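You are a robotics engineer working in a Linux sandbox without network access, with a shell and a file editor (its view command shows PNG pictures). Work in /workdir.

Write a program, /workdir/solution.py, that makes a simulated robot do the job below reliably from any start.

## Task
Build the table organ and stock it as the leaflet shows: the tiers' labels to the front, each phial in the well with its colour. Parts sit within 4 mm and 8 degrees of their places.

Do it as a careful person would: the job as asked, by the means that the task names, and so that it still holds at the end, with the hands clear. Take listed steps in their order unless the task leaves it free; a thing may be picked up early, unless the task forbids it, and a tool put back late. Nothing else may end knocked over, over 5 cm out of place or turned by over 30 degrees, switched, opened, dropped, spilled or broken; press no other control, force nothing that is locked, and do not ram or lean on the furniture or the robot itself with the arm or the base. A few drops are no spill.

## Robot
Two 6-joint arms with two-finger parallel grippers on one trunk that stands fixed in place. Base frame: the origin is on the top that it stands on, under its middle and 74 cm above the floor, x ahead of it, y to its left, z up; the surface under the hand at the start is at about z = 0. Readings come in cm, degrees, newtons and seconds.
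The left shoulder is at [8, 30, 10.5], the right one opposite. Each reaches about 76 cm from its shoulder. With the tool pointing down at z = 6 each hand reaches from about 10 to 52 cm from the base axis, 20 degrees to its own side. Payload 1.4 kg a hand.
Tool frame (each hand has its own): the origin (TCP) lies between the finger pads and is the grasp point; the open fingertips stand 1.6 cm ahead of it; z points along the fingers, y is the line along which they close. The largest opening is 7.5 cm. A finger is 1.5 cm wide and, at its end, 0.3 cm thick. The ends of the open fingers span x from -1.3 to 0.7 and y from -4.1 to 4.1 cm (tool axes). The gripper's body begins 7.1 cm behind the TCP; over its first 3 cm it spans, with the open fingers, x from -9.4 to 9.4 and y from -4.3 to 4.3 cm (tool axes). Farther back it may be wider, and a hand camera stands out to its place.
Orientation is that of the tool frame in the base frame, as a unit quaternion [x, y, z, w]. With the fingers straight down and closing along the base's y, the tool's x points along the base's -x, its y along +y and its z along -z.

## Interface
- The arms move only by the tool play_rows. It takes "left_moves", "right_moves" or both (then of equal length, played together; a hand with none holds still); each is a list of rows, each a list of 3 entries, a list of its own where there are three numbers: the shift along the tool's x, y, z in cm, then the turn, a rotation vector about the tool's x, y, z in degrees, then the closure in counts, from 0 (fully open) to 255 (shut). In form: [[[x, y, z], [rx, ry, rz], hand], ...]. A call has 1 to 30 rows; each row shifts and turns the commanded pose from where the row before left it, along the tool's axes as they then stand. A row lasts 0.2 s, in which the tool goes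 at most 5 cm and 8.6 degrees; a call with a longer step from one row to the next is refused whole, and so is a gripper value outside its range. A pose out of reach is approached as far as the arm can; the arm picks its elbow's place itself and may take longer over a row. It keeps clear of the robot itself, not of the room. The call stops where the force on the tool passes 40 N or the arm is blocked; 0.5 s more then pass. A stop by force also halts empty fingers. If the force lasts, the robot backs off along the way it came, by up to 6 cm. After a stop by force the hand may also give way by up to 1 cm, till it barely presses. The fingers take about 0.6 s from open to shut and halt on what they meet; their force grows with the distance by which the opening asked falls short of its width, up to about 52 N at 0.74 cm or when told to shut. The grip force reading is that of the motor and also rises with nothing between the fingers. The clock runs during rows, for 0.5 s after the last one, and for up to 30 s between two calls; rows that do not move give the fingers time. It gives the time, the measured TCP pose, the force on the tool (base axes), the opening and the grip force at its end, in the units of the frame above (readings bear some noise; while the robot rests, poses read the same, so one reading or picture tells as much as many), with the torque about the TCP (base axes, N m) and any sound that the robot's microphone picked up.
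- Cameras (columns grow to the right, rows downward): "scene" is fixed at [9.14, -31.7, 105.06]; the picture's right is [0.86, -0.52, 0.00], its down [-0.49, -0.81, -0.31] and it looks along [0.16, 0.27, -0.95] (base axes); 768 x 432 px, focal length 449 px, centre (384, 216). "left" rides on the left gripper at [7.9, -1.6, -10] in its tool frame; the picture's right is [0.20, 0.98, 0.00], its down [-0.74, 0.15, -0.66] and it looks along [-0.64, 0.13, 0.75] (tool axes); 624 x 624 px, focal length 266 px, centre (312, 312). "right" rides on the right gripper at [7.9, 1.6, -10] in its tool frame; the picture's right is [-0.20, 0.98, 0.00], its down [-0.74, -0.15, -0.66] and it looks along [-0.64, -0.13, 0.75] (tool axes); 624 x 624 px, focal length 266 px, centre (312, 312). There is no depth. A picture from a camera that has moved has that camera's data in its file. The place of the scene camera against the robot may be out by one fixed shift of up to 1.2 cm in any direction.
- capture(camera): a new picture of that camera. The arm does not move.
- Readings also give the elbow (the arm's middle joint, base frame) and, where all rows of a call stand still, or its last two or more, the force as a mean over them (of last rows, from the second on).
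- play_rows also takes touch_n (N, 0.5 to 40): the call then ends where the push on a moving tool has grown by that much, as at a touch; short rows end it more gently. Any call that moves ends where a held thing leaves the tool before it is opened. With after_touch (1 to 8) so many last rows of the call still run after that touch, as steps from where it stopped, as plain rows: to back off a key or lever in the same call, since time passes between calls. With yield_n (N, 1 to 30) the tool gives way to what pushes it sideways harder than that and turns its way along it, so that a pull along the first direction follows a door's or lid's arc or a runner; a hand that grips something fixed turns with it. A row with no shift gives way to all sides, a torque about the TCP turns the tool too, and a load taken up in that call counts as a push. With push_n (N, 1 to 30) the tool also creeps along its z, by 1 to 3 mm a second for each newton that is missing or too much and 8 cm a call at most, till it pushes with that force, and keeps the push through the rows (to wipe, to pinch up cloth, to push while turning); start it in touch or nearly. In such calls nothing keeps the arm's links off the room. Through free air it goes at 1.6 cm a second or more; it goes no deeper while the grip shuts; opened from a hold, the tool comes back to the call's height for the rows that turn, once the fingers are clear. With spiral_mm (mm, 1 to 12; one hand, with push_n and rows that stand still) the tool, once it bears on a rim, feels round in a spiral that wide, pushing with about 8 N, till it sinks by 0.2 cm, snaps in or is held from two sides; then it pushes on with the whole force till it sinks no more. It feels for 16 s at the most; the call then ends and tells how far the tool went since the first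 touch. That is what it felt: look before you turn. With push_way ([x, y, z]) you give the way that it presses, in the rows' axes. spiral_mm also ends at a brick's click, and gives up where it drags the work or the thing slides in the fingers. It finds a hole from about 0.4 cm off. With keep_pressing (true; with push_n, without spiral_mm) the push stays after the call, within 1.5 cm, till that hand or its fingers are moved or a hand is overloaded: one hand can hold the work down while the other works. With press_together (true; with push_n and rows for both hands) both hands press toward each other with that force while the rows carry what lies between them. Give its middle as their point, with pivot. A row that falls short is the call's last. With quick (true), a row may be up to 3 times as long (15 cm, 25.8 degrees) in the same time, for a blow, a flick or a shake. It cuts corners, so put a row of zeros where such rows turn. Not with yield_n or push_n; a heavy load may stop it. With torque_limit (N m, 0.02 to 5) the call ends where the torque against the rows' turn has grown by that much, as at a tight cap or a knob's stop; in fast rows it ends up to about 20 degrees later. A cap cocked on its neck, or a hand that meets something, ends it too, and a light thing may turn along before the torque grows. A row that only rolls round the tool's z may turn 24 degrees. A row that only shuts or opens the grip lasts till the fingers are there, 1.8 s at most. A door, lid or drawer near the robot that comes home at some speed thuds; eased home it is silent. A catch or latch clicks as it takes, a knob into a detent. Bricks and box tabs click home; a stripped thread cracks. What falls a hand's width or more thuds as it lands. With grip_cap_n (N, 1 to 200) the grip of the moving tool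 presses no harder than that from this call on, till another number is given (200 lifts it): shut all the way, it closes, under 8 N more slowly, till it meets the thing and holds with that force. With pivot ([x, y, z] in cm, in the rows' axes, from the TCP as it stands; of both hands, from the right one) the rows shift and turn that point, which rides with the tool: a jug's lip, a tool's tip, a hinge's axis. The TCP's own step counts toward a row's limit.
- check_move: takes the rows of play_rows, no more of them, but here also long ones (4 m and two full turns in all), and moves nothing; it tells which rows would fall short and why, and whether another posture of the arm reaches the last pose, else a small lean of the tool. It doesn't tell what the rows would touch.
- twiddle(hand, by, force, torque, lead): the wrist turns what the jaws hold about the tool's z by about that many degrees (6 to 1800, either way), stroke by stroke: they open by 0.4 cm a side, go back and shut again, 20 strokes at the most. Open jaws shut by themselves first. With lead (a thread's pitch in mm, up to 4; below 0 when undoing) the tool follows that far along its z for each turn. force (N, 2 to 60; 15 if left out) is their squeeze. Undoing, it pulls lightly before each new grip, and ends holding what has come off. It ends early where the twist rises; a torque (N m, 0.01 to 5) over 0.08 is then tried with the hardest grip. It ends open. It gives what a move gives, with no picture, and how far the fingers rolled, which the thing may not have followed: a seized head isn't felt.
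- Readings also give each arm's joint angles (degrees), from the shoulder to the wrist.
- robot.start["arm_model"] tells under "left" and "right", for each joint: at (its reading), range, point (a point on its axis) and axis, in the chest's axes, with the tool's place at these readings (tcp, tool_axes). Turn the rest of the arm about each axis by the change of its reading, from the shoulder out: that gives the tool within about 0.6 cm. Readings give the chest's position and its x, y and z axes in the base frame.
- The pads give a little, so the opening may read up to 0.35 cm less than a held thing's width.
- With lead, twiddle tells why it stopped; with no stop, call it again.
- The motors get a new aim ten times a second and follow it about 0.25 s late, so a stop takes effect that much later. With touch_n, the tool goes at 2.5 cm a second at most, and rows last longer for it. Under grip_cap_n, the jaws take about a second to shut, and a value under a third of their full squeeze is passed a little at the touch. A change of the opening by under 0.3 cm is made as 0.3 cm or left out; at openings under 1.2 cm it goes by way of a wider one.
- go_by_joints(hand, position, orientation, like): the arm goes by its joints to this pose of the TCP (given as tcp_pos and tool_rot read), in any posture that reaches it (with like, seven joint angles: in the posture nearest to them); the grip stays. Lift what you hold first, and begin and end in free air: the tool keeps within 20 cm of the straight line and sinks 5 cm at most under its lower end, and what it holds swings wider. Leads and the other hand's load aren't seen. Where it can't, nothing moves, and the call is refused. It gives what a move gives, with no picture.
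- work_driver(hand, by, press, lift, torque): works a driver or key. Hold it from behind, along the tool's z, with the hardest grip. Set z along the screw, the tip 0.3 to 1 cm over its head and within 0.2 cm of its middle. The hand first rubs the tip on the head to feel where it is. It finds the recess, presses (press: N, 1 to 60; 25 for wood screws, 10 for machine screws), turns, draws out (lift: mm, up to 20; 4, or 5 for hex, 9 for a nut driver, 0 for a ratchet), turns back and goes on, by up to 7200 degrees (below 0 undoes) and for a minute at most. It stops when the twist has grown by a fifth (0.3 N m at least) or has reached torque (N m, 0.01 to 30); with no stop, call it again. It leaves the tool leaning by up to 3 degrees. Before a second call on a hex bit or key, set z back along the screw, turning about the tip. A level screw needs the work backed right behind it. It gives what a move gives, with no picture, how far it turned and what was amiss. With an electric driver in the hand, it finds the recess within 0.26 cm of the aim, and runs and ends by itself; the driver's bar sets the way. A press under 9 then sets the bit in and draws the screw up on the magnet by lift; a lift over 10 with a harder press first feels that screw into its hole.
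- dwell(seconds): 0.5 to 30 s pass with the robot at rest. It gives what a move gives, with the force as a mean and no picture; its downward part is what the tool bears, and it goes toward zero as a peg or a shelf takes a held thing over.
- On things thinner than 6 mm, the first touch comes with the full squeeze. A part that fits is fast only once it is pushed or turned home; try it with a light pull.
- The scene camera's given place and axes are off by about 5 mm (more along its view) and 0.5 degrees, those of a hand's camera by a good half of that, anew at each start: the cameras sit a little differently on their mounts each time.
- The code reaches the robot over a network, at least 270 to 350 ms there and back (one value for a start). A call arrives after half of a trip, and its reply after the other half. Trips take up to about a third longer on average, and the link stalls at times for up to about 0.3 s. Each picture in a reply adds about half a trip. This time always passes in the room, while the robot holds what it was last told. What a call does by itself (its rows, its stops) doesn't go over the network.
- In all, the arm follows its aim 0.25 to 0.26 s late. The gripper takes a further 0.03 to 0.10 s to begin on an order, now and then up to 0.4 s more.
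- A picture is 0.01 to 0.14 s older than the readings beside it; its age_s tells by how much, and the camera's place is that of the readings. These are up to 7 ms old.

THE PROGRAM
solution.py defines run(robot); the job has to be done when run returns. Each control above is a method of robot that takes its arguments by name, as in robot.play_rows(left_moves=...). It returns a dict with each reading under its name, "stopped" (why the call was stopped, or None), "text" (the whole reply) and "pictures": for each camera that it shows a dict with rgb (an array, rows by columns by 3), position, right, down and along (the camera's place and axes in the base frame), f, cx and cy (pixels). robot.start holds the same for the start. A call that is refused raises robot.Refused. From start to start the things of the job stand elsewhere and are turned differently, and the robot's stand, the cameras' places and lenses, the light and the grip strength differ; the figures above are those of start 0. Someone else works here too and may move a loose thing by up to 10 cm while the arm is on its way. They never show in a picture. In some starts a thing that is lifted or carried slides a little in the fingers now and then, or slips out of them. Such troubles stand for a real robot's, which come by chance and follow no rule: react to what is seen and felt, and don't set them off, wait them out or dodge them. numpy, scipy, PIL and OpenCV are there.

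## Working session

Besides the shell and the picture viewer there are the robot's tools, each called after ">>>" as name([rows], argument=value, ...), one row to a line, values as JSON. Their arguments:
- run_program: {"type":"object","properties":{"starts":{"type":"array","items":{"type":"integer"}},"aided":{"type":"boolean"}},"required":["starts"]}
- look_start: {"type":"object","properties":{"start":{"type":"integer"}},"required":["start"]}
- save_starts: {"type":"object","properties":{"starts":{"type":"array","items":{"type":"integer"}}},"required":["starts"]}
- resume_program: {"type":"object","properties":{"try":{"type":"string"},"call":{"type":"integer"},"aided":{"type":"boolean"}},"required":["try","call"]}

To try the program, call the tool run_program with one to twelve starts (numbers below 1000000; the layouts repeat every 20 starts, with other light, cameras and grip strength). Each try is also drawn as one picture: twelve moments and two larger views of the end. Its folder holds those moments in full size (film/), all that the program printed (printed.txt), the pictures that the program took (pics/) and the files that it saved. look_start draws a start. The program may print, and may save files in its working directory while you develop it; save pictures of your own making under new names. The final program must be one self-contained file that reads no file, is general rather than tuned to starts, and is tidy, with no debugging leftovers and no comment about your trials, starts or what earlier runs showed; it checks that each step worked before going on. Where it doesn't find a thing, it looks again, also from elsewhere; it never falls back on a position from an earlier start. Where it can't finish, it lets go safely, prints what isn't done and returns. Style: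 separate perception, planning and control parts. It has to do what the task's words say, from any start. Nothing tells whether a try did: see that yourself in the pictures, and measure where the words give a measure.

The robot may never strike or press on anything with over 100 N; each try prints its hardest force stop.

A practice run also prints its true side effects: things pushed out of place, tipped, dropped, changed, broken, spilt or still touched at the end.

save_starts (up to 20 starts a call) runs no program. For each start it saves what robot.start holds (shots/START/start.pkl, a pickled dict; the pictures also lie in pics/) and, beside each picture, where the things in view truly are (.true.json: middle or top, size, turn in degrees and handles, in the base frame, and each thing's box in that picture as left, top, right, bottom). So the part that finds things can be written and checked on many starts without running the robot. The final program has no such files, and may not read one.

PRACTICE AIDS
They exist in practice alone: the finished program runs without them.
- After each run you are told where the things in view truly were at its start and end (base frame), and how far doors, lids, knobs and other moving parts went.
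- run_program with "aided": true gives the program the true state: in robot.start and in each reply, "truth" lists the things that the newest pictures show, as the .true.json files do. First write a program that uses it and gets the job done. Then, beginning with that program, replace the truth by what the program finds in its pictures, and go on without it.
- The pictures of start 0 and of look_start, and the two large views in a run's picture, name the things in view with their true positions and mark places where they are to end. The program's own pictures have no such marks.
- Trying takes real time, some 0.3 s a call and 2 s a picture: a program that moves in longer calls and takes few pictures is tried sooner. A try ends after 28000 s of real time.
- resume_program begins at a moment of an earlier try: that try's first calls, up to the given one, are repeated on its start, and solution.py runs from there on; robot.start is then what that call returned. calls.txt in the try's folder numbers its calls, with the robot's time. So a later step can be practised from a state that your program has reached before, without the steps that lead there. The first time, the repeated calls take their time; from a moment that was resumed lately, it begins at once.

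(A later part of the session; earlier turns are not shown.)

```bash
cd /workdir && cat src/a_geometry.py src/z_kit.py src/dev_log.py src/c_world.py src/g_job.py
```

```text
"""Builds the table organ and stocks it as the leaflet shows.

The hand cameras find the parts by their edges and colours. One Kalman filter tracks the
parts together with the errors of the two arms. A planner picks grips and paths that are
clear, and each part is seated by touch and looked at afterwards.
Lengths are in cm, poses are 4 x 4 matrices in the base frame.
"""
from collections import namedtuple
from contextlib import suppress
from functools import cached_property, lru_cache, partial
from itertools import product

import cv2
import numpy as np
from scipy.optimize import linear_sum_assignment
from scipy.spatial.transform import Rotation

RANDOM = np.random.default_rng(1)

# ======================================================================================
# Geometry
# ======================================================================================

X, Y, Z = 0, 1, 2
POINT_DOWN = np.diag([-1.0, 1.0, -1.0, 1.0])


def shift(x=0.0, y=0.0, z=0.0):
    """Translation; like all helpers here, it takes arrays as well."""
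    offset = np.stack(np.broadcast_arrays(x, y, z), -1)
    pose = np.tile(np.eye(4), offset.shape[:-1] + (1, 1))
    pose[..., :3, 3] = offset
    return pose


def turn(axis, degrees):
    angle = np.radians(degrees)
    i, j = (axis + 1) % 3, (axis + 2) % 3
    pose = np.tile(np.eye(4), np.shape(angle) + (1, 1))
    pose[..., i, i] = pose[..., j, j] = np.cos(angle)
    pose[..., j, i] = np.sin(angle)
    pose[..., i, j] = -np.sin(angle)
    return pose


def frame(rotation, position):
    pose = np.eye(4)
    pose[:3, :3] = Rotation.from_matrix(rotation).as_matrix()
    pose[:3, 3] = position
    return pose


def inverse(pose):
    back = pose.copy()
    back[..., :3, :3] = pose[..., :3, :3].swapaxes(-1, -2)
    back[..., :3, 3:] = -back[..., :3, :3] @ pose[..., :3, 3:]
    return back


def carry(pose, points):
    return points @ pose[..., :3, :3].swapaxes(-1, -2) + pose[..., None, :3, 3]


def nudge(pose, twist):
    """Shifts a pose and turns it about its own origin; the twist is in the outer axes."""
    twist = np.asarray(twist, float)
    rotation = Rotation.from_rotvec(twist[..., 3:].reshape(-1, 3)).as_matrix()
    rotation = rotation.reshape(twist.shape[:-1] + (3, 3)) @ pose[..., :3, :3]
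    moved = np.tile(np.eye(4), rotation.shape[:-2] + (1, 1))
    moved[..., :3, :3] = rotation
    moved[..., :3, 3] = pose[..., :3, 3] + twist[..., :3]
    return moved


def twist_between(start, end):
    rotation = end[..., :3, :3] @ start[..., :3, :3].swapaxes(-1, -2)
    angle = Rotation.from_matrix(rotation.reshape(-1, 3, 3)).as_rotvec()
    offset = end[..., :3, 3] - start[..., :3, 3]
    return np.concatenate([offset, angle.reshape(offset.shape)], -1)


def straight(start, end, step):
    """Poses along the straight way from start to end, at most so many cm and a few degrees apart."""
    twist = twist_between(start, end)
    count = 1 + int(max(length(twist[:3]) / step, length(twist[3:]) / min(step / 6, 0.07)))
    return nudge(start, np.arange(1, count + 1)[:, None] / count * twist)


def spread(cm, degrees):
    """Six standard deviations of a twist."""
    return np.r_[np.broadcast_to(cm, 3), np.radians(np.broadcast_to(degrees, 3))]


def length(vectors):
    return np.linalg.norm(vectors, axis=-1)


def unit(vectors):
    return vectors / (length(vectors)[..., None] + 1e-12)


def tool_pose(point, heading, tilt):
    """The fingers point down at the point, leaning by tilt toward the heading."""
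    return shift(*point) @ turn(Z, heading) @ turn(Y, -np.asarray(tilt)) @ POINT_DOWN


ROWS = {"head tier": ("yellow", "orange", "green"),     # from the top down, and from left to right
        "heart tier": ("pink", "purple", "white"),
        "base tier": ("brown", "blue", "red")}
SIDE_NAMES = ("right side", "left side")
WELLS = {colour + " phial": (tier, y) for tier, row in ROWS.items() for colour, y in zip(row[::-1], WELL_YS[::-1])}
STEPS_OF_JOB = [*SIDE_NAMES, "crest", *ROWS, *WELLS, "pot"]
KIT = {"plinth": PLINTH, "board": BOARD, "leaflet": LEAFLET, **dict.fromkeys(ROWS, TIER),
       **dict.fromkeys(WELLS, PHIAL), **dict.fromkeys(SIDE_NAMES, SIDE), "crest": CREST, "pot": POT}
COLOURS = {**dict(zip(ROWS, ("yellow", "pink", "brown"))), **{name: name.split()[0] for name in WELLS}}
CARRIERS = {**dict.fromkeys((*SIDE_NAMES, "pot"), ("plinth",)), **dict.fromkeys(("crest", *ROWS), SIDE_NAMES),
            **{name: (tier,) for name, (tier, _) in WELLS.items()}}


import pickle, time as _time  #DEV
np.set_printoptions(suppress=True,precision=2,linewidth=250,legacy='1.25')  #DEV
DEV=dict(log=None,n=0,t=0,t0=_time.time())  #DEV
def log(*a):  #DEV
    if DEV['log'] is None: DEV['log']=open('log.txt','w')  #DEV
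    print(f"{DEV['n']:3d}",*a,file=DEV['log'],flush=True)  #DEV
def record(reply,arm,rows,options):  #DEV
    DEV['n']+=1;DEV['t']=reply['t']  #DEV
    with open('calls.pkl','ab') as f: pickle.dump(dict(n=DEV['n'],arm=arm.name,rows=rows,options=options,reply={k:v for k,v in reply.items() if k!='pictures'}),f)  #DEV
    if reply['stopped'] and 'as much as was asked' not in reply['stopped']: log('  STOP',reply['stopped'][:200])  #DEV
    for l in reply.get('text','').splitlines():  #DEV
        if any(k in l for k in('sound','thud','click','heard')): log('  SOUND',l[:150])  #DEV
def record_look(driver,picture,before):  #DEV
    DEV['n']+=1;DEV['cap']=DEV.get('cap',0)+1;w=driver.world;e=twist_between(before,picture.camera);q=getattr(picture,'quality',{})  #DEV
    log('  look',picture.arm.name[0],e[:3],np.degrees(e[3:]),len(picture.matched),' '.join(f"{t.name[:4]}:{v*100:.0f}/{picture.counts[t]}{'!'*int(t.missed)}" for t,v in q.items() if v<.55-.1*(t.name=='board') or t.holder))  #DEV
    with open('looks.pkl','ab') as f: pickle.dump(dict(other=picture.arm.other.joints,mount=picture.arm.mount,n=DEV['n'],cap=DEV['cap'],arm=picture.arm.name,camera=picture.camera,width=picture.arm.width,joints=picture.arm.joints,errors=picture.arm.errors.copy(),poses={t.name:t.pose for t in w.known()},held=[t.name for t in w.known() if t.holder],quality={t.name:(v,picture.counts[t]) for t,v in q.items()}),f)  #DEV
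def dev_save(job):  #DEV
    import resource;DEV['rss']=resource.getrusage(0).ru_maxrss//1024  #DEV
    w=job.world;pickle.dump(dict(start={a.name:(a.size,a.focal,a.centre) for a in w.arms},cov=w.cov,arms=[(a.errors,a.mount,a.seen_at,job.driver.closure[a]) for a in w.arms],things={n:{k:v for k,v in vars(t).items() if k not in('shape','holder')} for n,t in w.things.items()}),open(f"state_{DEV['n']+DEV.get('n0',0)}.pkl",'wb'))  #DEV
    if globals().get('DEV_STOP') and DEV['n']>=DEV_STOP or 'DEV_UNTIL' in globals() and all(w[n].seated for n in DEV_UNTIL):  #DEV
        for t in w.known(): log('  at',t.name,carry(t.pose,t.shape.middle[None])[0],round(np.degrees(np.arctan2(t.pose[1,0],t.pose[0,0]))),round(t.pose[2,2],2),t.label_votes)  #DEV
        raise SystemExit  #DEV
def dev_load(job):  #DEV
    if 'DEV_STATE' not in globals(): return False  #DEV
    s=pickle.loads(DEV_STATE);w=job.world;w.cov=s['cov'];DEV['n0']=DEV_N  #DEV
    for a,v in zip(w.arms,s['arms']): a.errors,a.mount,a.seen_at,job.driver.closure[a]=v  #DEV
    for n,v in s['things'].items(): vars(w[n]).update(v)  #DEV
    exec(globals().get('DEV_HOOK',''))  #DEV
    return True  #DEV
def dev_drop(driver,arm,readings):  #DEV
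    D=globals().get('DEV_DROP')  #DEV
    if not(D and arm.load and arm.load.name in D): return  #DEV
    th=arm.load;p,fmin,fmax=D.pop(th.name);rng=np.random.default_rng()  #DEV
    if rng.random()>p: return  #DEV
    k=int(rng.uniform(fmin,fmax)*len(readings))  #DEV
    if k: driver.play(arm,readings[:k])  #DEV
    log('DROP',th.name,k,len(readings),carry(th.pose,th.shape.middle[None])[0])  #DEV
    c=round(255*(1-(arm.width+1)/OPEN));driver.send(arm,[[[0,0,0],[0,0,0],c]]*5);driver.send(arm,[[[0,0,0],[0,0,0],255]]*4)  #DEV
    if arm.width<.5*driver.held_width[arm]: driver.world.lose(th);raise Trouble('dropped on purpose')  #DEV
    raise Trouble('drop failed')  #DEV
# ======================================================================================
# Perception: what is believed about the arms and the things
# ======================================================================================

BASE, JOINTS, SAG, MOUNT, SLACK = (slice(6 * i, 6 * i + 6) for i in range(5))
STANDING = spread((0.25, 0.25, 0.02), (0.15, 0.15, 1.5))    # doubt about a thing just found on a top
TUMBLED = spread(0.25, 2.5)                                 # and about one that may lean on something
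SLID = spread((0.25, 0.03, 0.25), (0.6, 3, 0.6))            # and about one that has slid between the fingers
MATCHED = 0.5       # the share of a part's edges that has to be found where they should be


class Arm:
    """One arm: its readings, and the errors by which the hand lies off them."""

    def __init__(self, name, start, slot):
        self.name = name
        self.sign = -1 if name == "left" else 1
        self.linkage = Linkage(self.sign)
        self.slots = slice(slot, slot + 30)
        self.errors = np.zeros(30)
        self.errors[BASE] = spread((0.1, -0.15 * self.sign, -0.1), (0, -0.9, 0))
        self.errors[JOINTS] = (-0.15, 0.25, 0.35, -0.25, -1.3, 0)
        self.errors[SAG] = (0, 0.33, -0.16, 1.14, 4.4, 0.1)
        self.load = self.other = None
        self.read(start)
        self.seen_at = self.joints
        if name not in start.get("pictures", {}): start = pickle.loads(DEV_STATE)['start']; view = start[name]; self.size, self.focal, self.centre = view; return  #DEV
        view = start["pictures"][name]
        self.size = np.array(view["rgb"].shape[1::-1])
        self.focal, self.centre = view["f"], np.array([view["cx"], view["cy"]]) - 0.5
        axes = np.transpose([view["right"], view["down"], view["along"]])
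        self.mount = inverse(self.reading) @ frame(axes, view["position"])

    SLACK_SPREAD = np.array([0.04, 0.05, 0.05, 0.1, 0.1, 0.12])
    PRIOR = np.r_[spread(0.3, 0.3), 0.3, 0.4, 0.4, 0.7, 0.7, 2.5,
                  0.01, 0.15, 0.15, 0.4, 1.0, 0.3, spread(0.3, 0.25), SLACK_SPREAD]

    def read(self, reply):
        rotation = Rotation.from_quat(reply[self.name + "_tool_rot"]).as_matrix()
        self.reading = frame(rotation, reply[self.name + "_tcp_pos"])
        self.joints = self.linkage.backward(self.reading)
        self.width = reply[self.name + "_gripper_width"]
        self.force = np.array(reply[self.name + "_ft_force"])

    def tool(self, joints=None, errors=None):
        """Where the tool truly is at these joint readings."""
        joints = self.joints if joints is None else joints
        errors = self.errors if errors is None else errors
        sag = errors[..., SAG] * self.linkage.gravity_levers(joints)
        foot = shift(*self.linkage.foot)
        return (nudge(foot, errors[..., BASE]) @ inverse(foot)
                @ self.linkage.forward(joints + errors[..., JOINTS] + errors[..., SLACK] + sag))

    def camera(self, errors=None):
        errors = self.errors if errors is None else errors
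        return self.tool(errors=errors) @ nudge(self.mount, errors[..., MOUNT])

    def joints_for(self, tool, rounds=3):
        """The joint readings at which the tool truly has this pose."""
        joints = self.linkage.backward(tool)
        for _ in range(rounds):
            aim = self.linkage.forward(joints) @ inverse(self.tool(joints)) @ tool
            joints = self.linkage.backward(aim)
        return joints

    def reading_for(self, tool):
        return self.linkage.forward(self.joints_for(tool))


class Thing:
    def __init__(self, name, slot):
        self.name, self.shape = name, KIT[name]
        self.slots = slice(slot, slot + 6)
        self.local = None       # pose in the base frame, or in the tool frame while it is held
        self.holder = None
        self.missed = False     # the last good view of its place didn't show it
        self.false_alarms = 0   # how often it was missed, and then found in its old place
        self.fell_at = None     # where it was lost, till it is found again and seen from close by
        self.seated = False
        self.label_votes = 0    # a tier: views that bear out which face has the label
        self.cap_misses = []    # a phial: how unlike each colour its cap was, view by view

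    @property
    def pose(self):
        return self.holder.tool() @ self.local if self.holder else self.local

    @property
    def last_place(self):
        """Where a missing thing was last known to be, or None."""
        return self.pose[:3, 3] if self.missed and self.fell_at is None else self.fell_at

    @property
    def paints(self):
        return np.array([COLOURS[self.name] if paint == "own" else paint for paint in self.shape.paints])


# ======================================================================================
# The job
# ======================================================================================

class Job:
    """Seats the parts in the leaflet's order; after any trouble it looks again and plans anew."""

    MOST_TROUBLES = 12      # for one part
    MOST_MOVES = 90

    def __init__(self, robot):
        self.robot, self.world = robot, World(robot.start)
        self.driver = Driver(robot, self.world)
        self.scout = Scout(self.driver)
        self.troubles = dict.fromkeys(STEPS_OF_JOB, 0)
        self.trouble_run = 0    # troubles since the last move that worked
        self.move = None
        self.inspected = False

    def to_do(self):
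        """The parts that aren't seen to sit in their seats."""
        layout = self.world.layout()
        for name in STEPS_OF_JOB:
            thing = self.world[name]
            laden = any(is_seated(layout, other, 3, 25) for other in CARRIERS if name in CARRIERS[other])
            thing.seated = is_seated(layout, name, *((1.2, 12) if laden else (0.5, 8) if thing.seated else (0.4, 6)))
            thing.seated &= all(self.world[carrier].seated for carrier in CARRIERS[name] if carrier != "plinth")
        return [name for name in STEPS_OF_JOB if not self.world[name].seated]

    def free_hands(self):
        """Sets down what a failed move has left in a hand."""
        if self.move and self.move.arm.load:
            self.driver.park(self.move.arm.other)
            options = plan_set_down(self.world, self.move)
            if not options:
                raise Trouble(f"there is no place to set the {self.move.thing.name} down")
            log("SET DOWN", len(options), options[0].end.pose[:3, 3])  #DEV
            Delivery(self.driver, options[RANDOM.integers(min(len(options), 1 + self.trouble_run // 2))]).run()

    def get_clear(self):
        """Lifts a hand that has lost its load away from where that fell."""
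        if self.move and self.move.thing.fell_at is not None and self.driver.closure[self.move.arm] == 255:
            self.driver.work_fingers(self.move.arm, self.move.grip.opening)
            self.driver.rise(self.move.arm)

    def inspect(self):
        """Looks the finished organ over from the front."""
        self.driver.park(self.world.arms[0])
        points = np.vstack([carry(self.world[name].pose, KIT[name].points[::60]) for name in STEPS_OF_JOB])
        self.scout.view(points, 12)
        self.inspected = True

    def advance(self):
        """Does the next thing that has to be done. Returns False when nothing is left."""
        if not self.scout.surveyed:
            self.scout.survey(self.robot.start)
        self.free_hands()
        self.get_clear()
        self.scout.find_missing()
        self.world.sort_phials()
        names = self.to_do()
        dev_save(self)  #DEV
        if not names:
            if self.inspected:
                return False
            self.inspect()
            return True
        if set(SIDE_NAMES) <= set(names):
            sides = [self.world[name] for name in SIDE_NAMES]
            across = [(inverse(self.world["plinth"].pose) @ side.pose)[Y, 3] for side in sides]
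            self.world.rename(sides, SIDE_NAMES[::-1] if across[0] > across[1] else SIDE_NAMES)
        if names[0] in ROWS:
            self.scout.read_label(self.world[names[0]])
        step = plan_step(self.world, names, 1.5 * self.troubles[names[0]])
        if not step:
            self.world[names[0]].missed = True
            raise Trouble(f"there is no way to move the {names[0]}")
        self.scout.album, self.inspected = [], False
        if isinstance(step, Shove):
            log("MOVE SHOVE", step.thing.name, step.arm.name, step.touch[:3, 3], step.touch[:3, 2], step.way, len(step.poses) - 1)  #DEV
            self.move = None
            push_out(self.driver, step)
        else:
            self.move = step
            log("MOVE", step.thing.name, step.arm.name, step.grip.width, "final" if step.final else step.end.pose[:3, 3], "tilt", round(np.degrees(np.arccos(-step.grip.pose[2, 2]))), f"t={DEV['t']:.0f} rss={DEV.get('rss')}")  #DEV
            Pickup(self.driver, step).run()
            Delivery(self.driver, step).run()
        return True

    def work(self):
        for _ in range(self.MOST_MOVES):
            try:
                if not self.advance():
                    return
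                self.trouble_run = 0
            except Trouble as trouble:
                log("TROUBLE", trouble)  #DEV
                self.trouble_run += 1
                name = next((name for name in STEPS_OF_JOB if not self.world[name].seated), STEPS_OF_JOB[-1])
                self.troubles[name] += 1
                if self.troubles[name] > self.MOST_TROUBLES:
                    raise
            last = self.driver.last_picture
            if not self.scout.album and last and last.matched and all(t.fell_at is None for t in self.world.missing()):
                self.scout.album = [last]
        raise Trouble("it takes too many moves")

    def let_go(self):
        """The last resort: lowers a load till it rests on something, where it was taken if possible, and opens."""
        if self.move and self.move.arm.load:
            driver, (thing, arm, grip, start, *_) = self.driver, self.move
            with suppress(Trouble):
                driver.travel(arm, shift(z=3) @ start.pose @ grip.pose)
            height = carry(thing.pose, thing.shape.corners)[:, Z].min() if arm.load else 0
            driver.glide(arm, shift(z=-height) @ arm.tool(), 0.2, touch_n=6)
            if arm.load:
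                self.world.detach(thing, TUMBLED)
            driver.work_fingers(arm, grip.opening)
            driver.glide(arm, arm.tool() @ shift(*grip.away), 0.6)

    def withdraw(self):
        """Lets go of what is held, on a free place if at all possible, and takes both hands away."""
        for step in (self.free_hands, self.let_go, *(partial(self.driver.park, arm) for arm in self.world.arms * 2)):
            with suppress(Trouble):
                step()


def run(robot):
    job = Job(robot)
    job.scout.surveyed = dev_load(job)  #DEV
    try:
        job.work()
    except Trouble as trouble:
        print("Stopped:", trouble)
    job.withdraw()
    layout = job.world.layout()
    undone = [name for name in STEPS_OF_JOB if job.world[name].missed or not is_seated(layout, name, 0.5, 8)]
    print("Not done: " + ", ".join(undone) if undone else "The organ is built and stocked.")
```

```bash
cd /workdir && grep -n "locate" mock.py; cat src/f_control.py
```

```text
71:def locate(w,t,pics,tumbled,rating):
# ======================================================================================
# Control
# ======================================================================================

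class Trouble(Exception):
    """A step didn't work out; the job looks again and tries anew."""


class Driver:
    """Moves the arms and takes the pictures."""

    def __init__(self, robot, world):
        self.robot, self.world = robot, world
        self.closure = {arm: 0 for arm in world.arms}
        self.aimed = {arm: arm.reading for arm in world.arms}   # what the commands would give in free air
        self.held_width = {}
        self.last_picture = None

    def send(self, arm, rows, **options):
        try:
            reply = self.robot.play_rows(**{arm.name + "_moves": rows}, **options)
        except self.robot.Refused as refusal:
            raise Trouble(f"a move was refused: {refusal}") from None
        for each in self.world.arms:
            each.read(reply)
        record(reply, arm, rows, options)  #DEV
        return reply["stopped"]

    def play(self, arm, readings, **options):
        """Leads the tool through these poses, given as they would read. Returns whether it touched."""
        poses = np.concatenate([arm.reading[None], readings])
        steps = twist_between(np.eye(4), inverse(poses[:-1]) @ poses[1:])
        rows = [[step[:3].tolist(), np.degrees(step[3:]).tolist(), self.closure[arm]] for step in steps]
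        stopped = None
        while rows and not stopped:
            stopped, rows = self.send(arm, rows[:30], **options), rows[30:]
        self.aimed[arm] = arm.reading if stopped else self.aimed[arm] @ inverse(poses[0]) @ poses[-1]
        if arm.load and stopped and "left the tool" in stopped:
            self.send(arm, [[[0, 0, 0], [0, 0, 0], self.closure[arm]]] * 4)
        for each in self.world.arms:
            if each.load and each.width < 0.5 * self.held_width[each]:
                name = each.load.name
                self.world.lose(each.load)
                raise Trouble(f"the {name} slipped out of the hand")
        if stopped and "touch_n" not in options:
            raise Trouble(stopped)
        return bool(stopped)

    def open_to(self, arm, opening):
        """Sets the opening that the fingers take with the next move."""
        self.closure[arm] = round(255 * (1 - opening / OPEN))

    def work_fingers(self, arm, opening, squeeze=200):
        self.open_to(arm, opening)
        self.send(arm, [[[0, 0, 0], [0, 0, 0], self.closure[arm]]] * 2, grip_cap_n=squeeze)
        self.held_width[arm] = arm.width

    def glide(self, arm, tool, step=1.0, **options):
        """Goes straight to a true tool pose, by so many cm a row; a push that is on adds to it."""
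        return self.play(arm, straight(arm.reading, arm.reading_for(tool), step), **options)

    def lead(self, arm, tools, step, **options):
        """Leads the command through these true tool poses, whether or not the hand follows; no push is left over."""
        stops = [self.aimed[arm], *arm.reading_for(np.array(tools))]
        path = np.concatenate([straight(start, end, step) for start, end in zip(stops, stops[1:])])
        return self.play(arm, arm.reading @ inverse(stops[0]) @ path, **options)

    def feel(self, arm, tool, step=0.1, within=0.08):
        """Creeps toward a true tool pose, with a few light pushes where something is in the way.

        Returns how far it has remained short.
        """
        way, pushed = unit(twist_between(arm.tool(), tool)[:3]), 0
        for _ in range(3):
            touched = self.glide(arm, tool, step, touch_n=8)
            short = twist_between(arm.tool(), tool)[:3] @ way
            pushed = short if touched else pushed + short
            if not touched and short < within:
                break
            log("    push", touched, twist_between(arm.tool(), tool)[:3], arm.force)  #DEV
            if not touched and pushed > 0.6:
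                break
        return short

    def balls_of(self, arm):
        """Balls that stand for the hand and its load."""
        balls = hand_balls(max(arm.width, OPEN * (1 - self.closure[arm] / 255)), arm.sign)
        if arm.load:
            hull = arm.load.shape.hull
            balls = np.vstack([balls, np.c_[carry(arm.load.local, hull[:, :3]), hull[:, 3]]])
        return balls

    def roomiest(self, arm, tools, gap):
        """The first of these tool poses that is in easy reach and has this gap all round, or None."""
        joints = arm.joints_for(tools)
        gaps = arm_gap(arm, space_for(self.world, arm), joints, tools, self.balls_of(arm))
        return next(iter(tools[(arm.linkage.margin(joints) > 3) & (gaps > gap)]), None)

    def travel(self, arm, tool):
        """Goes to a true tool pose along a clear path."""
        goal = arm.joints_for(tool)
        if arm.linkage.margin(goal) < -4:
            raise Trouble("a pose is out of reach")
        for _ in range(3):
            path = plan_path(arm, space_for(self.world, arm), goal, self.balls_of(arm))
            if path is not None:
                break
        else:
            raise Trouble("there is no clear path")
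        tools = arm.linkage.forward(path)
        steps = twist_between(tools[:-1], tools[1:])
        effort = np.maximum(length(steps[:, :3]) / 4.0, np.degrees(length(steps[:, 3:])) / 7.0)
        effort = np.r_[0, np.cumsum(effort + 1e-6)]
        time = np.linspace(0, 1, int(1.6 * effort[-1]) + 4)[1:]
        gone = effort[-1] * (3 * time ** 2 - 2 * time ** 3)
        readings = arm.linkage.forward(np.transpose([np.interp(gone, effort, angles) for angles in path.T]))
        dev_drop(self, arm, readings)  #DEV
        self.play(arm, readings)
        self.aimed[arm] = arm.reading

    def rise(self, arm):
        """Takes the hand up from between the things, as far as there is room."""
        higher = self.roomiest(arm, shift(z=[9, 7, 5, 3]) @ arm.tool() @ shift(z=-2), 0.5)
        if higher is not None:
            self.travel(arm, higher)

    def park(self, arm):
        if length(twist_between(arm.tool(), park_pose(arm)) / spread(3, 10)) > 1:
            self.travel(arm, park_pose(arm))

    def settle(self, arm, tool, keys=np.zeros((1, 3)), within=0.06, tries=4):
        """Corrects till the key points (tool frame) are where this tool pose puts them.

        Returns False if something holds the hand off.
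        """
        before = np.inf
        for _ in range(tries):
            now = arm.tool()
            miss, twist = carry(tool, keys) - carry(now, keys), twist_between(now, tool)
            if length(miss * [1, 1, 0.4]).max() < within and np.degrees(length(twist[3:])) < 1:
                break
            if length(twist[:3]) > max(0.35, 0.7 * before):
                log("    held off", twist[:3], arm.force)  #DEV
                return False
            before = length(twist[:3])
            self.glide(arm, nudge(now, 0.8 * twist))
        return True

    def look(self, arm):
        """Takes a picture and lets the world learn from it."""
        picture = Picture(self.robot.capture(camera=arm.name)["pictures"][arm.name]["rgb"], arm)
        before = arm.camera()  #DEV
        if self.world["plinth"].local is None:
            anchor(self.world, picture)
        else:
            self.world.observe(picture)
        if self.world["board"].local is not None:
            picture.over_board = inverse(self.world["board"].pose) @ picture.camera
            self.last_picture = picture
        record_look(self, picture, before)  #DEV
        return picture


class Scout:
    """Looks round the table for the things, and for those that have gone from their places."""

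    # Tool point, heading and tilt for the right arm; the left one takes their mirror images.
    OVERVIEWS = (((28, -14, 23), 20, 22), ((29, -7, 23), 45, 28), ((25, -24, 21), 0, 19), ((30, -36, 23), 0, 22))
    ROUNDS = 14

    def __init__(self, driver):
        self.driver, self.world = driver, driver.world
        self.album = []         # the pictures taken since a thing was last moved
        self.surveyed = False

    def look(self, arm):
        """Returns the things that the picture bore out."""
        picture = self.driver.look(arm)
        if picture.matched:
            self.album = self.album[-7:] + [picture]
        return picture.matched

    def search(self, tumbled, rating=FOUND, radius=np.inf):
        for picture in self.album:
            picture.camera, picture.explained = self.world["board"].pose @ picture.over_board, {}
        for thing in self.world.missing():
            locate(self.world, thing, self.album, tumbled or thing.fell_at is not None, rating, radius)

    def survey(self, start):
        """Looks over the whole table, with one arm after the other."""
        driver, world = self.driver, self.world
        for arm in world.arms:
            if arm.tool()[Z, 3] < 18:
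                world.sight_fingers(Picture(start["pictures"][arm.name]["rgb"], arm))
                driver.glide(arm, tool_pose((36, -30 * arm.sign, 22), 0, 20), 2.5)
        for arm, rating in zip(world.arms[::-1], (FOUND + 0.2, FOUND)):
            driver.park(arm.other)
            for (x, y, z), heading, tilt in self.OVERVIEWS:
                driver.travel(arm, tool_pose((x, y * arm.sign, z), heading * arm.sign, tilt))
                self.look(arm)
            driver.park(arm)
            if self.album:
                self.search(False, rating)
        if len(self.album) < 5:
            raise Trouble("the plinth isn't to be seen")
        self.surveyed = True

    def view(self, points, floor, normals=None):
        """Looks at the points, with the hand above the floor; returns the things that the picture bore out."""
        found = plan_view(self.world, self.world.arms, points, floor, normals)
        if not found:
            return {}
        arm, tool = found
        self.driver.park(arm.other)
        self.driver.open_to(arm, OPEN)
        self.driver.travel(arm, tool)
        return self.look(arm)

    def view_from_above(self, points, thing):
        """Looks down on the points, high enough to pass over this thing and over the missing parts."""
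        parts = [thing, *(each for each in self.world.missing() if each.shape is not LEAFLET)]
        tallest = max(part.shape.corners[:, Z].max() for part in parts)
        return self.view(points, np.clip(tallest + 3.5, 11, 18.5), np.array([0, 0, 1]))

    def sweep(self, thing, radius):
        """Looks where the thing may be and where the album shows least."""
        grid = np.stack(np.meshgrid(np.arange(12.0, 62, 2), np.arange(-64.0, 65, 2), 3.5), -1).reshape(-1, 3)
        grid, centre = grid[in_work_area(grid)], thing.last_place
        if centre is None:
            centre, radius = carry(self.world["board"].pose, BOARD.middle[None])[0], radius + 30
        weights = np.exp(-2 * (length(grid - centre * [1, 1, 0]) / radius) ** 4)
        for picture in self.album:
            weights[self.world.visible(picture, grid) & (length(grid - picture.camera[:3, 3]) < 40)] *= 0.3
        self.view_from_above(grid[RANDOM.choice(len(grid), 150, p=weights / weights.sum())], thing)

    def confirm(self, thing):
        """Has a close look at a thing that has been found after a fall."""
        if thing in self.view_from_above(carry(thing.pose, thing.shape.points[::5]), thing) or thing.false_alarms > 1:
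            thing.fell_at = None
        else:
            log("NOT CONFIRMED", thing.name)  #DEV
            thing.missed = True

    def find_missing(self):
        """Looks, and looks again from elsewhere and farther afield, till every thing is known."""
        for turn_number in range(self.ROUNDS + 1):
            for thing in self.world.known():
                if thing.fell_at is not None and not thing.missed:
                    self.confirm(thing)
            missing = self.world.missing()
            if not missing:
                return
            log("MISSING", [thing.name for thing in missing])  #DEV
            if turn_number < self.ROUNDS:
                self.sweep(missing[turn_number % len(missing)], 11 + 2 * turn_number)
                if len(self.album) > 1:
                    self.search(turn_number % 3 == 2, radius=20 + 5 * turn_number)
        raise Trouble(f"the {missing[0].name} isn't to be found")

    def read_label(self, tier):
        """Looks at the tier's long faces till it is clear which has the label."""
        for _ in range(4):
            if tier.label_votes:
                return
            faces = [carry(tier.pose, label_line(face, 0.5)[::3]) for face in (-1, 1)]
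            normals = np.repeat([-tier.pose[:3, X], tier.pose[:3, X]], len(faces[0]), 0)
            self.view(np.vstack(faces), 8, normals)
        if not tier.label_votes:
            raise Trouble(f"the label of the {tier.name} isn't to be seen")


def push_out(driver, shove):
    """Shoves a part with the fingertips; it has to be looked for afterwards."""
    thing, arm, touch, way, poses = shove
    back = shift(*-0.5 * way)
    driver.park(arm.other)
    driver.open_to(arm, 0)
    driver.travel(arm, shift(z=4) @ back @ touch)
    driver.look(arm)
    touch = thing.pose @ inverse(poses[0]) @ touch
    if driver.world.missing() or length(touch[:3, 3] - shove.touch[:3, 3]) > 1:
        raise Trouble(f"the {thing.name} isn't where it was")
    driver.settle(arm, shift(z=3) @ back @ touch, within=0.1)
    if driver.feel(arm, back @ touch, 0.4, 0.15) < 0.3:
        driver.glide(arm, shift(*(len(poses) - 1) * way) @ touch, 0.3, touch_n=10)
        thing.local = poses[int(np.clip(twist_between(touch, arm.tool())[:3] @ way + 0.5, 0, len(poses) - 1))]
    driver.lead(arm, shift(z=[0.3, 4]) @ back @ arm.tool(), 0.5)
    driver.rise(arm)
    driver.world.lose(thing)


class Pickup:
    """Takes a part up for a move."""

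    def __init__(self, driver, move):
        self.driver, self.world, self.move = driver, driver.world, move
        self.thing, self.arm, self.grip = move.thing, move.arm, move.grip

    def aim(self, share):
        """The tool's pose when it has this share of its last stretch still to go."""
        return self.thing.pose @ self.grip.pose @ shift(*share * np.array(self.grip.away))

    def look(self):
        self.driver.look(self.arm)
        if self.world.missing():
            raise Trouble(f"the {self.world.missing()[0].name} isn't where it was")
        if length(twist_between(self.thing.pose, self.move.start.pose) / spread(1.5, 15)) > 1:
            raise Trouble(f"the {self.thing.name} doesn't lie as it seemed to")

    def close_in(self):
        driver, arm = self.driver, self.arm
        driver.glide(arm, self.aim(0.55), 0.6, touch_n=8)
        self.look()
        if not (driver.settle(arm, self.aim(0.5), within=0.1) and driver.feel(arm, self.aim(0), 0.4, 0.25) < 0.45
                and driver.settle(arm, self.aim(0), within=0.08)):
            raise Trouble(f"something keeps the hand from the {self.thing.name}")
        self.look()
        log("  before grip", twist_between(arm.tool(), self.aim(0))[:3])  #DEV
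        driver.work_fingers(arm, 0, self.thing.shape.squeeze)
        log("  width", arm.width, self.grip.width)  #DEV
        if abs(arm.width - self.grip.width) > 0.4:
            driver.work_fingers(arm, self.grip.opening)
            self.thing.missed = True
            raise Trouble(f"the fingers didn't get the {self.thing.name} right")

    def run(self):
        driver, arm, thing, start = self.driver, self.arm, self.thing, self.move.start
        thing.local = nearest_twin(thing.shape, thing.pose, start.pose)
        driver.park(arm.other)
        driver.open_to(arm, self.grip.opening)
        outlook = driver.roomiest(arm, shift(z=[6, 4, 6, 4]) @ self.aim(1) @ shift(z=[-3, -3, 0, 0]), 1.5)
        if outlook is not None:
            driver.travel(arm, outlook)
            self.look()
        driver.travel(arm, self.aim(1))
        self.look()
        retreat = arm.tool()
        try:
            self.close_in()
        except Trouble:
            driver.lead(arm, [retreat], 0.4)
            raise
        self.world.attach(thing, arm, inverse(self.grip.pose))
        gripped, lifted = thing.local, shift(*start.lift) @ arm.tool()
        driver.glide(arm, shift(z=min(start.depth + 1.5, start.lift[Z])) @ arm.tool(), 0.4)
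        driver.glide(arm, lifted, 0.6)
        self.world.loosen(thing, spread((0.05, 0.02, 0.05), (0.3, 1, 0.3)))
        driver.look(arm)
        miss = twist_between(inverse(self.grip.pose), thing.local)  #DEV
        log("  in hand", miss[:3], np.degrees(miss[3:]), arm.width)  #DEV
        if length(twist_between(inverse(gripped), inverse(thing.local)) / spread(0.9, 12)) > 1:
            raise Trouble(f"the {thing.name} has slid in the fingers")


class Delivery:
    """Brings the held part to the end of its move, feels it into place and lets it go."""

    # Where to try, in turn; and how a touch may shift the part in the grip.
    PECKS = ((0, 0, 0), (0, 0, 0), (0.13, 0, -0.05), (-0.13, 0, 0.05), (0, 0.13, 0), (0, -0.13, 0))
    TOUCHED = spread((0.05, 0.02, 0.05), (0.3, 2, 0.3))

    def __init__(self, driver, move):
        self.driver, self.world, self.move = driver, driver.world, move
        self.thing, self.arm, self.shape, self.depth = move.thing, move.arm, move.thing.shape, move.end.depth
        self.eyes = [move.arm]

    def seat(self):
        pose = seat_of(self.world.layout(), self.thing.name).pose if self.move.final else self.move.end.pose
        return nearest_twin(self.shape, pose, self.move.end.pose)

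    def aim(self, offset):
        """The tool's pose that brings the part this far off its seat."""
        return offset @ self.seat() @ inverse(self.thing.local)

    def over_rim(self, pose, aside):
        """The tool's pose for a pose of the way in; a level hand takes the way that leans from it."""
        level = self.aim(shift())[Z, Z] > -0.3
        upright = nearest_twin(self.shape, self.seat(), turn(Z, 180 * level))
        return self.aim(shift(*aside) @ shift(z=self.depth) @ upright @ pose @ inverse(upright))

    def heights(self):
        return (carry(self.thing.pose, self.shape.keys) - carry(self.seat(), self.shape.keys))[:, Z]

    def report(self, text):  #DEV
        miss = carry(self.thing.pose, self.shape.keys) - carry(self.seat(), self.shape.keys)  #DEV
        log(" ", text, miss.ravel(), np.degrees(twist_between(self.aim(np.eye(4)), self.arm.tool())[3:]), self.arm.force)  #DEV

    def look(self):
        """Returns whether the part was seen where it is believed to be."""
        return any([self.thing in self.driver.look(arm).matched for arm in self.eyes])

    def look_after_touch(self, hard):
        """A touch may have shifted the part in the grip, its carriers in their seats, and the whole organ."""
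        world = self.world
        world.loosen(self.thing, self.TOUCHED)
        if self.move.final:
            organ = [world["plinth"], *(thing for thing in world.known() if thing.seated)]
            world.jolt(organ, spread((1, 1, 0), (0, 0, 4)) * (0.15 if hard else 0.02))
            for name in CARRIERS[self.thing.name]:
                world.loosen(world[name], spread((0.02, 0.02, 0), (0.05 + 0.3 * self.shape.delicate, 0.05, 0.05)))
        self.look()

    def check(self):
        """Looks whether the part and its seat are as they should be, with the other camera if need be."""
        world, thing = self.world, self.thing
        held = thing.local
        if not self.look() or length(twist_between(inverse(held), inverse(thing.local)) / spread(0.6, 6)) > 1:
            self.call_observer()
            world.loosen(thing, SLID)
            self.look()
        if self.move.final and any(world[name].missed for name in CARRIERS[thing.name]):
            raise Trouble(f"the seat of the {thing.name} isn't where it was")
        if not can_deliver(world, self.move._replace(end=self.move.end._replace(pose=self.seat()))):
            raise Trouble(f"the {thing.name} can't be put in as it is held now")

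    def call_observer(self):
        """Brings the other hand's camera up to watch."""
        points = carry(self.thing.pose, self.shape.points[::8])
        found = len(self.eyes) == 1 and plan_view(self.world, [self.arm.other], points, 10, busy=[self.aim(shift())])
        if found:
            self.driver.open_to(self.arm.other, OPEN)
            self.driver.travel(*found)
            self.eyes.insert(0, self.arm.other)

    def line_up(self, tool):
        """Returns whether the part could be brought to where this tool pose puts it."""
        lined_up = self.driver.settle(self.arm, tool, carry(self.thing.local, self.shape.keys), 0.06, 5)
        self.driver.aimed[self.arm] = self.arm.reading
        return lined_up

    def enter(self, way, aside):
        """One try to get the part past the rim of its seat. Returns whether it is."""
        driver, arm = self.driver, self.arm
        tools = self.over_rim(way, aside)
        if not self.line_up(tools[0]):
            return False
        self.report(f"hover {aside}")  #DEV
        if not self.depth:
            return True
        if self.shape.delicate:
            # A slanting hand lets the far end ride up, so that end is led a little lower.
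            slant = np.cross([0, 0, 1], self.aim(shift())[:3, Z])
            tools[1:-1] = nudge(tools[1:-1], np.r_[0, 0, 0, 0.008 * slant])
            free = not driver.lead(arm, tools[1:], 0.12, touch_n=10)
        else:
            free = all(driver.feel(arm, tool) < 0.45 for tool in tools[1:])
        self.report("entry")  #DEV
        self.look_after_touch(not free)
        self.report("entered")  #DEV
        return self.heights().max() < self.depth - (0.55 if self.shape.delicate else 0.2)

    def lower(self):
        """Takes the part down the rest of the way. Returns whether it is down."""
        ledge, aside = self.shape.ledge * bool(self.depth), np.zeros(2)
        for _ in range(3 if ledge else 1):
            if ledge:
                over_ledge = self.aim(shift(*aside, ledge + 0.35))
                self.driver.lead(self.arm, [over_ledge], 0.15)
                if not self.line_up(over_ledge):
                    return False
                self.report("ledge")  #DEV
            free = self.driver.feel(self.arm, self.aim(shift(*aside, -0.05))) < 0.45
            self.look_after_touch(not free)
            self.report("down")  #DEV
            heights = self.heights()
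            if heights.max() < np.clip(self.depth / 2, 0.35, 0.6):
                return True
            ends = carry(self.seat(), self.shape.keys)[:, :2]
            aside = aside + 0.1 * unit(ends[heights.argmin()] - ends[heights.argmax()])
        return False

    def draw_out(self, seated):
        """Draws the part straight up till it is clear of the rim, with the tool as it would be in the seat."""
        above, rise = (self.arm.tool() - seated)[Z, 3], max(self.depth + 0.7 - self.heights().min(), 0.4)
        self.driver.lead(self.arm, shift(z=above + np.array([0.3, rise])) @ seated, 0.3)

    def run(self):
        driver, arm, thing, move = self.driver, self.arm, self.thing, self.move
        way = self.shape.way_in if self.depth else shift(z=[0.35])
        driver.travel(arm, self.aim(shift(*move.end.lift)))
        self.world.loosen(thing, spread((0.03, 0.01, 0.03), (0.2, 0.5, 0.2)))
        self.check()
        loops = globals().get('DEV_LOOP', 0) * (self.depth > 0)  #DEV
        if loops: self.PECKS = ((0, 0, 0),) * loops + self.PECKS  #DEV
        for attempt, aside in enumerate(self.PECKS):
            if loops and 'DEV_WAYS' in globals(): way = DEV_WAYS[attempt % len(DEV_WAYS)]; log("VARIANT", attempt % len(DEV_WAYS))  #DEV
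            if loops and attempt == loops: raise SystemExit  #DEV
            driver.glide(arm, shift(z=0.3) @ self.over_rim(way[0], aside), 0.5)
            if attempt or self.shape.delicate and self.depth:
                self.call_observer()
            self.check()
            seated = self.aim(shift())
            if attempt < loops: log("RESULT", self.enter(way, aside) and self.lower()); self.draw_out(seated); self.check(); continue  #DEV
            if self.enter(way, aside) and self.lower():
                break
            self.draw_out(seated)
            self.check()
        else:
            raise Trouble(f"the {thing.name} doesn't go in")
        self.world.detach(thing, spread((0.12, 0.12, 0.06), 1.2))
        driver.work_fingers(arm, move.grip.opening)
        driver.glide(arm, arm.tool() @ shift(*move.grip.away), 0.6)
        self.look()
        if move.final:  #DEV
            miss = twist_between(self.seat(), thing.pose)  #DEV
            log("  placed", miss[:3], np.degrees(miss[3:]))  #DEV
        if loops: raise SystemExit  #DEV
```

```bash
cd /workdir && cat src/d_search.py
```

```text
# ======================================================================================
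# Perception: finding things
# ======================================================================================

BEARINGS = unit(RANDOM.normal(size=(400, 3)))
FOUND = 0.78        # the rating that a pose needs


def in_work_area(points, extra=0):
    """Which points are in front of the robot and near enough to an arm."""
    ahead, aside = points[:, X] - 6, abs(points[:, Y]) - 30
    return (ahead > 2) & (aside < 35) & (np.hypot(ahead, aside) < 59 + extra)


def in_batches(function, poses):
    """The function's values for many poses, a few thousand at a time to spare memory."""
    return np.concatenate([function(batch) for batch in np.array_split(poses, 1 + len(poses) // 3000)])


@lru_cache(maxsize=None)
def aspects(shape):
    """For each bearing from the part: edge samples, their tangents and spots that show from there."""
    def some(shown, count):
        shown = np.flatnonzero(shown) if shown.any() else np.arange(len(shown))
        return shown[((np.arange(count) + 0.5) * len(shown) / count).astype(int)]

    rows = []
    for eye in shape.middle + 30 * BEARINGS:
        points, tangents = shape.edges_from(eye)
        edges = some(~shape.hides(eye, points), 20 + int(4 * shape.radius))
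        rows.append((points[edges], tangents[edges], some(~shape.hides(eye, shape.spots), 14)))
    return [np.array(column) for column in zip(*rows)]


class Search:
    """Looks for one thing in several pictures at once, by trying poses."""

    def __init__(self, world, thing, pictures, radius=np.inf):
        self.world, self.thing, self.shape, self.pictures = world, thing, thing.shape, pictures
        self.radius = radius    # round its last place, if it has one
        self.others = [other for other in world.known() if other is not thing and not other.missed]
        self.space = Space([(other.shape, other.pose) for other in self.others])
        names, self.paint_of = np.unique(thing.paints, return_inverse=True)
        self.edges = {picture: self.unexplained(picture) for picture in pictures}
        self.paints = {picture: np.array([picture.paint_map(name) for name in names]) * self.edges[picture].free
                       for picture in pictures}

    def unexplained(self, picture):
        """The picture's edges, but for those of the known things and the leaflet's print."""
        cells, normals = [np.zeros((2, 0), int)], [np.zeros((0, 2))]
        free = picture.free.astype(np.uint8)
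        for other in self.others:
            if other.shape is LEAFLET:
                sheet = carry(other.pose, LEAFLET.points)
                sheet = picture.project(sheet[carry(inverse(picture.camera), sheet)[:, Z] > 2])
                if len(sheet):
                    cv2.fillConvexPoly(free, cv2.convexHull(sheet.astype(np.int32)), 0)
            if other not in picture.explained:
                points, tangents = picture.edge_samples(other.shape, other.pose, 2)
                points, tangents = carry(other.pose, points), tangents @ other.pose[:3, :3].T
                seen = self.world.visible(picture, points)
                picture.explained[other] = (picture.cells(picture.project(points[seen])),
                                            picture.normals(points[seen], tangents[seen]))
            cells.append(picture.explained[other][0])
            normals.append(picture.explained[other][1])
        return picture.edges.without(np.hstack(cells), np.vstack(normals), free > 0)

    def stances(self, count, tumbled):
        """Random attitudes and heights: at rest on the table, the board or the plinth, or any at all."""
        rests = np.array(self.shape.rests)
        rests = rests[RANDOM.integers(len(rests), size=count) * (RANDOM.random(count) < 0.6)]
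        heights = RANDOM.choice((0, BOARD_TOP, BOARD_TOP, BOARD_TOP + PLINTH_TOP), count)
        if tumbled:
            lean = RANDOM.choice((0, 0.1, 0.5), (count, 1)) * RANDOM.normal(size=(count, 6)) * [0, 0, 0, 1, 1, 0]
            rests = self.shape.grounded(nudge(rests, lean))
            heights = np.where(RANDOM.random(count) < 0.3, RANDOM.uniform(0, 12, count), heights)
        return shift(z=heights) @ turn(Z, RANDOM.uniform(0, 360, count)) @ rests

    def guesses(self, poses):
        """Slides each pose sideways till one of its spots lies on a pixel of that spot's paint."""
        found = []
        for picture, some in zip(self.pictures, np.array_split(poses, len(self.pictures))):
            spots = RANDOM.integers(len(self.paint_of), size=len(some))
            pixels = np.zeros((len(some), 2))
            busy = self.edges[picture].blurred(8).max(0) / 255
            for paint, likeness in enumerate(self.paints[picture]):
                sums = np.cumsum((likeness * busy) ** 2)
                drawn = self.paint_of[spots] == paint
                cells = np.searchsorted(sums, sums[-1] * RANDOM.random(drawn.sum()))
                pixels[drawn] = np.transpose(np.unravel_index(cells, likeness.shape)[::-1])
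            rays = np.c_[(pixels - picture.centre) / picture.focal, np.ones(len(some))] @ picture.camera[:3, :3].T
            offsets = carry(some, self.shape.spots[spots, None])[:, 0] - picture.camera[:3, 3]
            slides = rays * offsets[:, Z:] / np.minimum(rays[:, Z:], -0.01) - offsets
            found.append(shift(*slides.T[:2]) @ some)
        return np.concatenate(found)

    def rough(self, poses, reach=None):
        """Scores by the paints, and with a reach by the edges too, as if nothing stood in the way."""
        points, tangents, spots = aspects(self.shape)
        back, paint, edge = inverse(poses), np.array([[0], [0.5]]), np.array([[0], [0.5]])
        for picture in self.pictures:
            cameras, free = back @ picture.camera, self.edges[picture].free
            bearing = (np.float32(cameras[:, :3, 3] - self.shape.middle) @ np.float32(BEARINGS.T)).argmax(1)
            cells = picture.cells(picture.project(self.shape.spots[spots[bearing]], cameras))
            likeness = self.paints[picture][(self.paint_of[spots[bearing]], *cells)] / 255
            paint = paint + [likeness.mean(1), free[cells].mean(1)]
            if reach:
                normals = picture.normals(points[bearing], tangents[bearing], cameras)
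                cells = picture.cells(picture.project(points[bearing], cameras))
                edge = edge + [self.edges[picture].near(cells, normals, reach).mean(1), free[cells].mean(1)]
        return edge[0] / edge[1] + 0.6 * paint[0] / paint[1]

    def possible(self, poses, sunk=0.0):
        """Which poses keep the part in the searched area, near a support and at most so deep in it."""
        middles = carry(poses, self.shape.middle[None])[:, 0]
        inside = in_work_area(middles, 18 * (self.shape is LEAFLET))
        if self.thing.last_place is not None:
            inside &= length((middles - self.thing.last_place)[:, :2]) < self.radius
        if self.others:
            gaps = self.space.gap(poses[inside], np.c_[self.shape.core, 0 * self.shape.core[:, 0]])
            inside[inside] = (gaps > -sunk) & ((gaps < 2.2) | (self.shape is LEAFLET))
        return inside

    def floats(self, pose, within=0.45):
        """Whether the part lacks something to rest on, at any side of its centre."""
        shape = self.shape
        if shape is LEAFLET or not self.others:
            return False
        balls = np.vstack([shape.hull, np.c_[shape.points, 0 * shape.points[:, 0]], shape.outlines])
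        points = carry(pose, balls[:, :3])
        touching = points[self.space.gap(shift(*points.T), np.zeros((1, 4))) - balls[:, 3] < within]
        reach = (touching - carry(pose, shape.centre[None]))[:, :2] @ BEARINGS[:, :2].T
        return (reach.max(0, initial=-np.inf) < -0.5).any()

    def distinct(self, poses, scores, count, apart):
        """The best poses, with none close to a better one."""
        corners = np.sort(carry(poses, self.shape.corners), 1)
        corners = corners.mean(1, keepdims=True) if self.shape.round else corners
        left, chosen = np.argsort(-scores), []
        while len(left) and len(chosen) < count:
            chosen.append(left[0])
            left = left[(abs(corners[left] - corners[left[0]]).max((1, 2)) > apart)
                        | (poses[left, :3, Z] @ poses[left[0], :3, Z] < 0.9)]
        return poses[chosen]

    def jitter(self, poses, scale):
        """Random neighbours; they turn about the part's middle."""
        middle = shift(*self.shape.middle)
        return nudge(poses @ middle, scale * RANDOM.normal(size=poses.shape[:-2] + (6,))) @ inverse(middle)

    def climb(self, poses, scale, count, rate):
        """Moves each pose to the best of its neighbours."""
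        tried = self.jitter(np.repeat(poses[:, None], count, 1), scale * (np.arange(count) > 0)[:, None])
        scores = rate(tried.reshape(-1, 4, 4)).reshape(-1, count)
        return tried[np.arange(len(poses)), scores.argmax(1)], scores.max(1)

    def rater(self, pose):
        """A function that rates the edges and paints at poses near this one, by what shows of it."""
        shown = []
        for picture in self.pictures:
            points, tangents = picture.edge_samples(self.shape, pose, 5)
            both = np.vstack([points, self.shape.spots])
            seen = self.world.visible(picture, carry(pose, both), self.thing)
            seen &= self.edges[picture].free[picture.cells(picture.project(carry(pose, both)))]
            seen &= ~self.shape.hides((inverse(pose) @ picture.camera)[:3, 3], both)
            edges, spots = np.split(seen, [len(points)])
            normals = picture.normals(points[edges], tangents[edges], inverse(pose) @ picture.camera)
            shown.append((picture, points[edges], normals, np.flatnonzero(spots)))

        def rate(poses, reach):
            edge, paint = 0, 0
            for picture, points, normals, spots in shown:
                cameras = inverse(poses) @ picture.camera
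                edge += self.edges[picture].near(picture.cells(picture.project(points, cameras)),
                                                 normals, reach).sum(-1)
                cells = picture.cells(picture.project(self.shape.spots[spots], cameras))
                paint += self.paints[picture][(self.paint_of[spots], *cells)].sum(-1) / 255
            return (edge / (sum(len(each[1]) for each in shown) + 2 * self.shape.radius),
                    paint / (sum(len(each[3]) for each in shown) + 2))
        return rate

    def best(self, tumbled, seeds=(), rating=FOUND):
        """The pose that fits best, or None if none fits well."""
        shape = self.shape
        scale = spread(1, 60 / shape.radius) * (0.6 if tumbled else np.array([1, 1, 0, 0, 0, 1]))
        poses = self.guesses(self.stances((20000 if shape.round else 60000) * (1 + tumbled), tumbled))
        poses = poses[in_batches(partial(self.possible, sunk=0.5 * tumbled), poses)]
        if not len(poses):
            return None
        poses = poses[np.argsort(-in_batches(self.rough, poses))[:8000 * (1 + tumbled)]]
        scores = in_batches(partial(self.rough, reach=8), poses)
        poses = np.array([*self.distinct(poses, scores, 120 * (1 + tumbled), 1.5), *seeds])
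        for step, reach, kept in ((0.7, 8, 80), (0.5, 8, 50), (0.4, 4, 30), (0.25, 4, 15), (0.2, 4, 6)):
            for _ in range(1 + 2 * tumbled):
                poses, scores = self.climb(poses, step * scale, 30, lambda some: self.rough(some, reach))
            scores = (scores + self.upright(poses)) * self.possible(poses, step * tumbled)
            if tumbled and reach < 8:
                scores -= [0.2 * self.floats(pose, 0.45 + 2 * step) for pose in poses]
            poses = self.distinct(poses, scores, kept * (1 + tumbled), 0.7)
        best = (rating, None)
        tried = []  #DEV
        for pose in poses:
            for steps in (((0.3, 4), (0.2, 4), (0.15, 2)), ((0.1, 2), (0.07, 2), (0.05, 2))) * (1 + tumbled):
                rate = self.rater(pose)
                for step, reach in steps:
                    pose = self.climb(pose[None], step * scale, 60,
                                      lambda some: np.dot((1, 0.4), rate(some, reach)))[0][0]
            edge, paint = rate(pose, 2)
            tried.append((round(edge + 0.4 * paint, 2), 'FLOATS' * int(self.floats(pose)), round(edge, 2), carry(pose, shape.middle[None])[0], round(np.degrees(np.arctan2(pose[1, 0], pose[0, 0]))), round(pose[2, 2], 2)))  #DEV
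            score = edge + 0.4 * paint - 0.2 * self.floats(pose)
            if edge > 0.55 and score > rating and self.possible(pose[None])[0]:
                best = max(best, (score + self.upright(pose), pose), key=lambda each: each[0])
        log("  search", self.thing.name, "FOUND" if best[1] is not None else "none", int(tumbled), *max(tried, key=lambda t: t[0]))  #DEV
        return best[1]

    @staticmethod
    def upright(poses):
        """A bonus for standing the right way up."""
        return 0.1 * (poses[..., Z, Z] > 0.8)


def anchor(world, picture):
    """Looks for the plinth; if it shows, it tells where the board is and how the camera is turned."""
    plinth, board = world["plinth"], world["board"]
    seen = Search(world, plinth, [picture]).best(True)
    if seen is None or seen[Z, Z] < 0.98:
        return
    level = shift(*seen[:2, 3], BOARD_TOP) @ turn(Z, np.degrees(np.arctan2(seen[1, 0], seen[0, 0])))
    world.put(plinth, level, spread((4, 4, 0.02), (0.15, 0.15, 8)))
    world.put(board, level, np.zeros(6))
    world.rewrite(board.slots, world.own_rows(plinth.slots), spread((0.15, 0.15, 0.01), (0.03, 0.03, 0.3)))
    world.assume(world.relative_rows(picture, [plinth]), twist_between(level, seen), spread(0.4, 1))
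    world.observe(picture)


def locate(world, thing, pictures, tumbled, rating, radius):
    """Searches the pictures for a missing thing, and puts it where it is found."""
    seeds = [world["board"].pose @ rack for rack in thing.shape.racks] + [thing.pose] * thing.missed
    layout = world.layout()
    if thing.name in CARRIERS and all(name in layout for name in CARRIERS[thing.name]):
        seeds.append(seat_of(layout, thing.name).pose)
    pose = Search(world, thing, pictures, radius).best(tumbled, seeds, rating)
    if pose is None:
        return
    if thing.missed:
        pose = nearest_twin(thing.shape, pose, thing.pose)
        moved = length(carry(pose, thing.shape.corners) - carry(thing.pose, thing.shape.corners)).max()
        thing.false_alarms = (thing.false_alarms + 1) * (moved < 0.6)
        if moved < 0.3:
            thing.missed = False
            return
    world.put(thing, pose, TUMBLED if tumbled or thing.missed else STANDING)
    for picture in pictures:
        picture.explained.pop(thing, None)
        world.read_colours(picture, thing)
    world.sort_phials()
```

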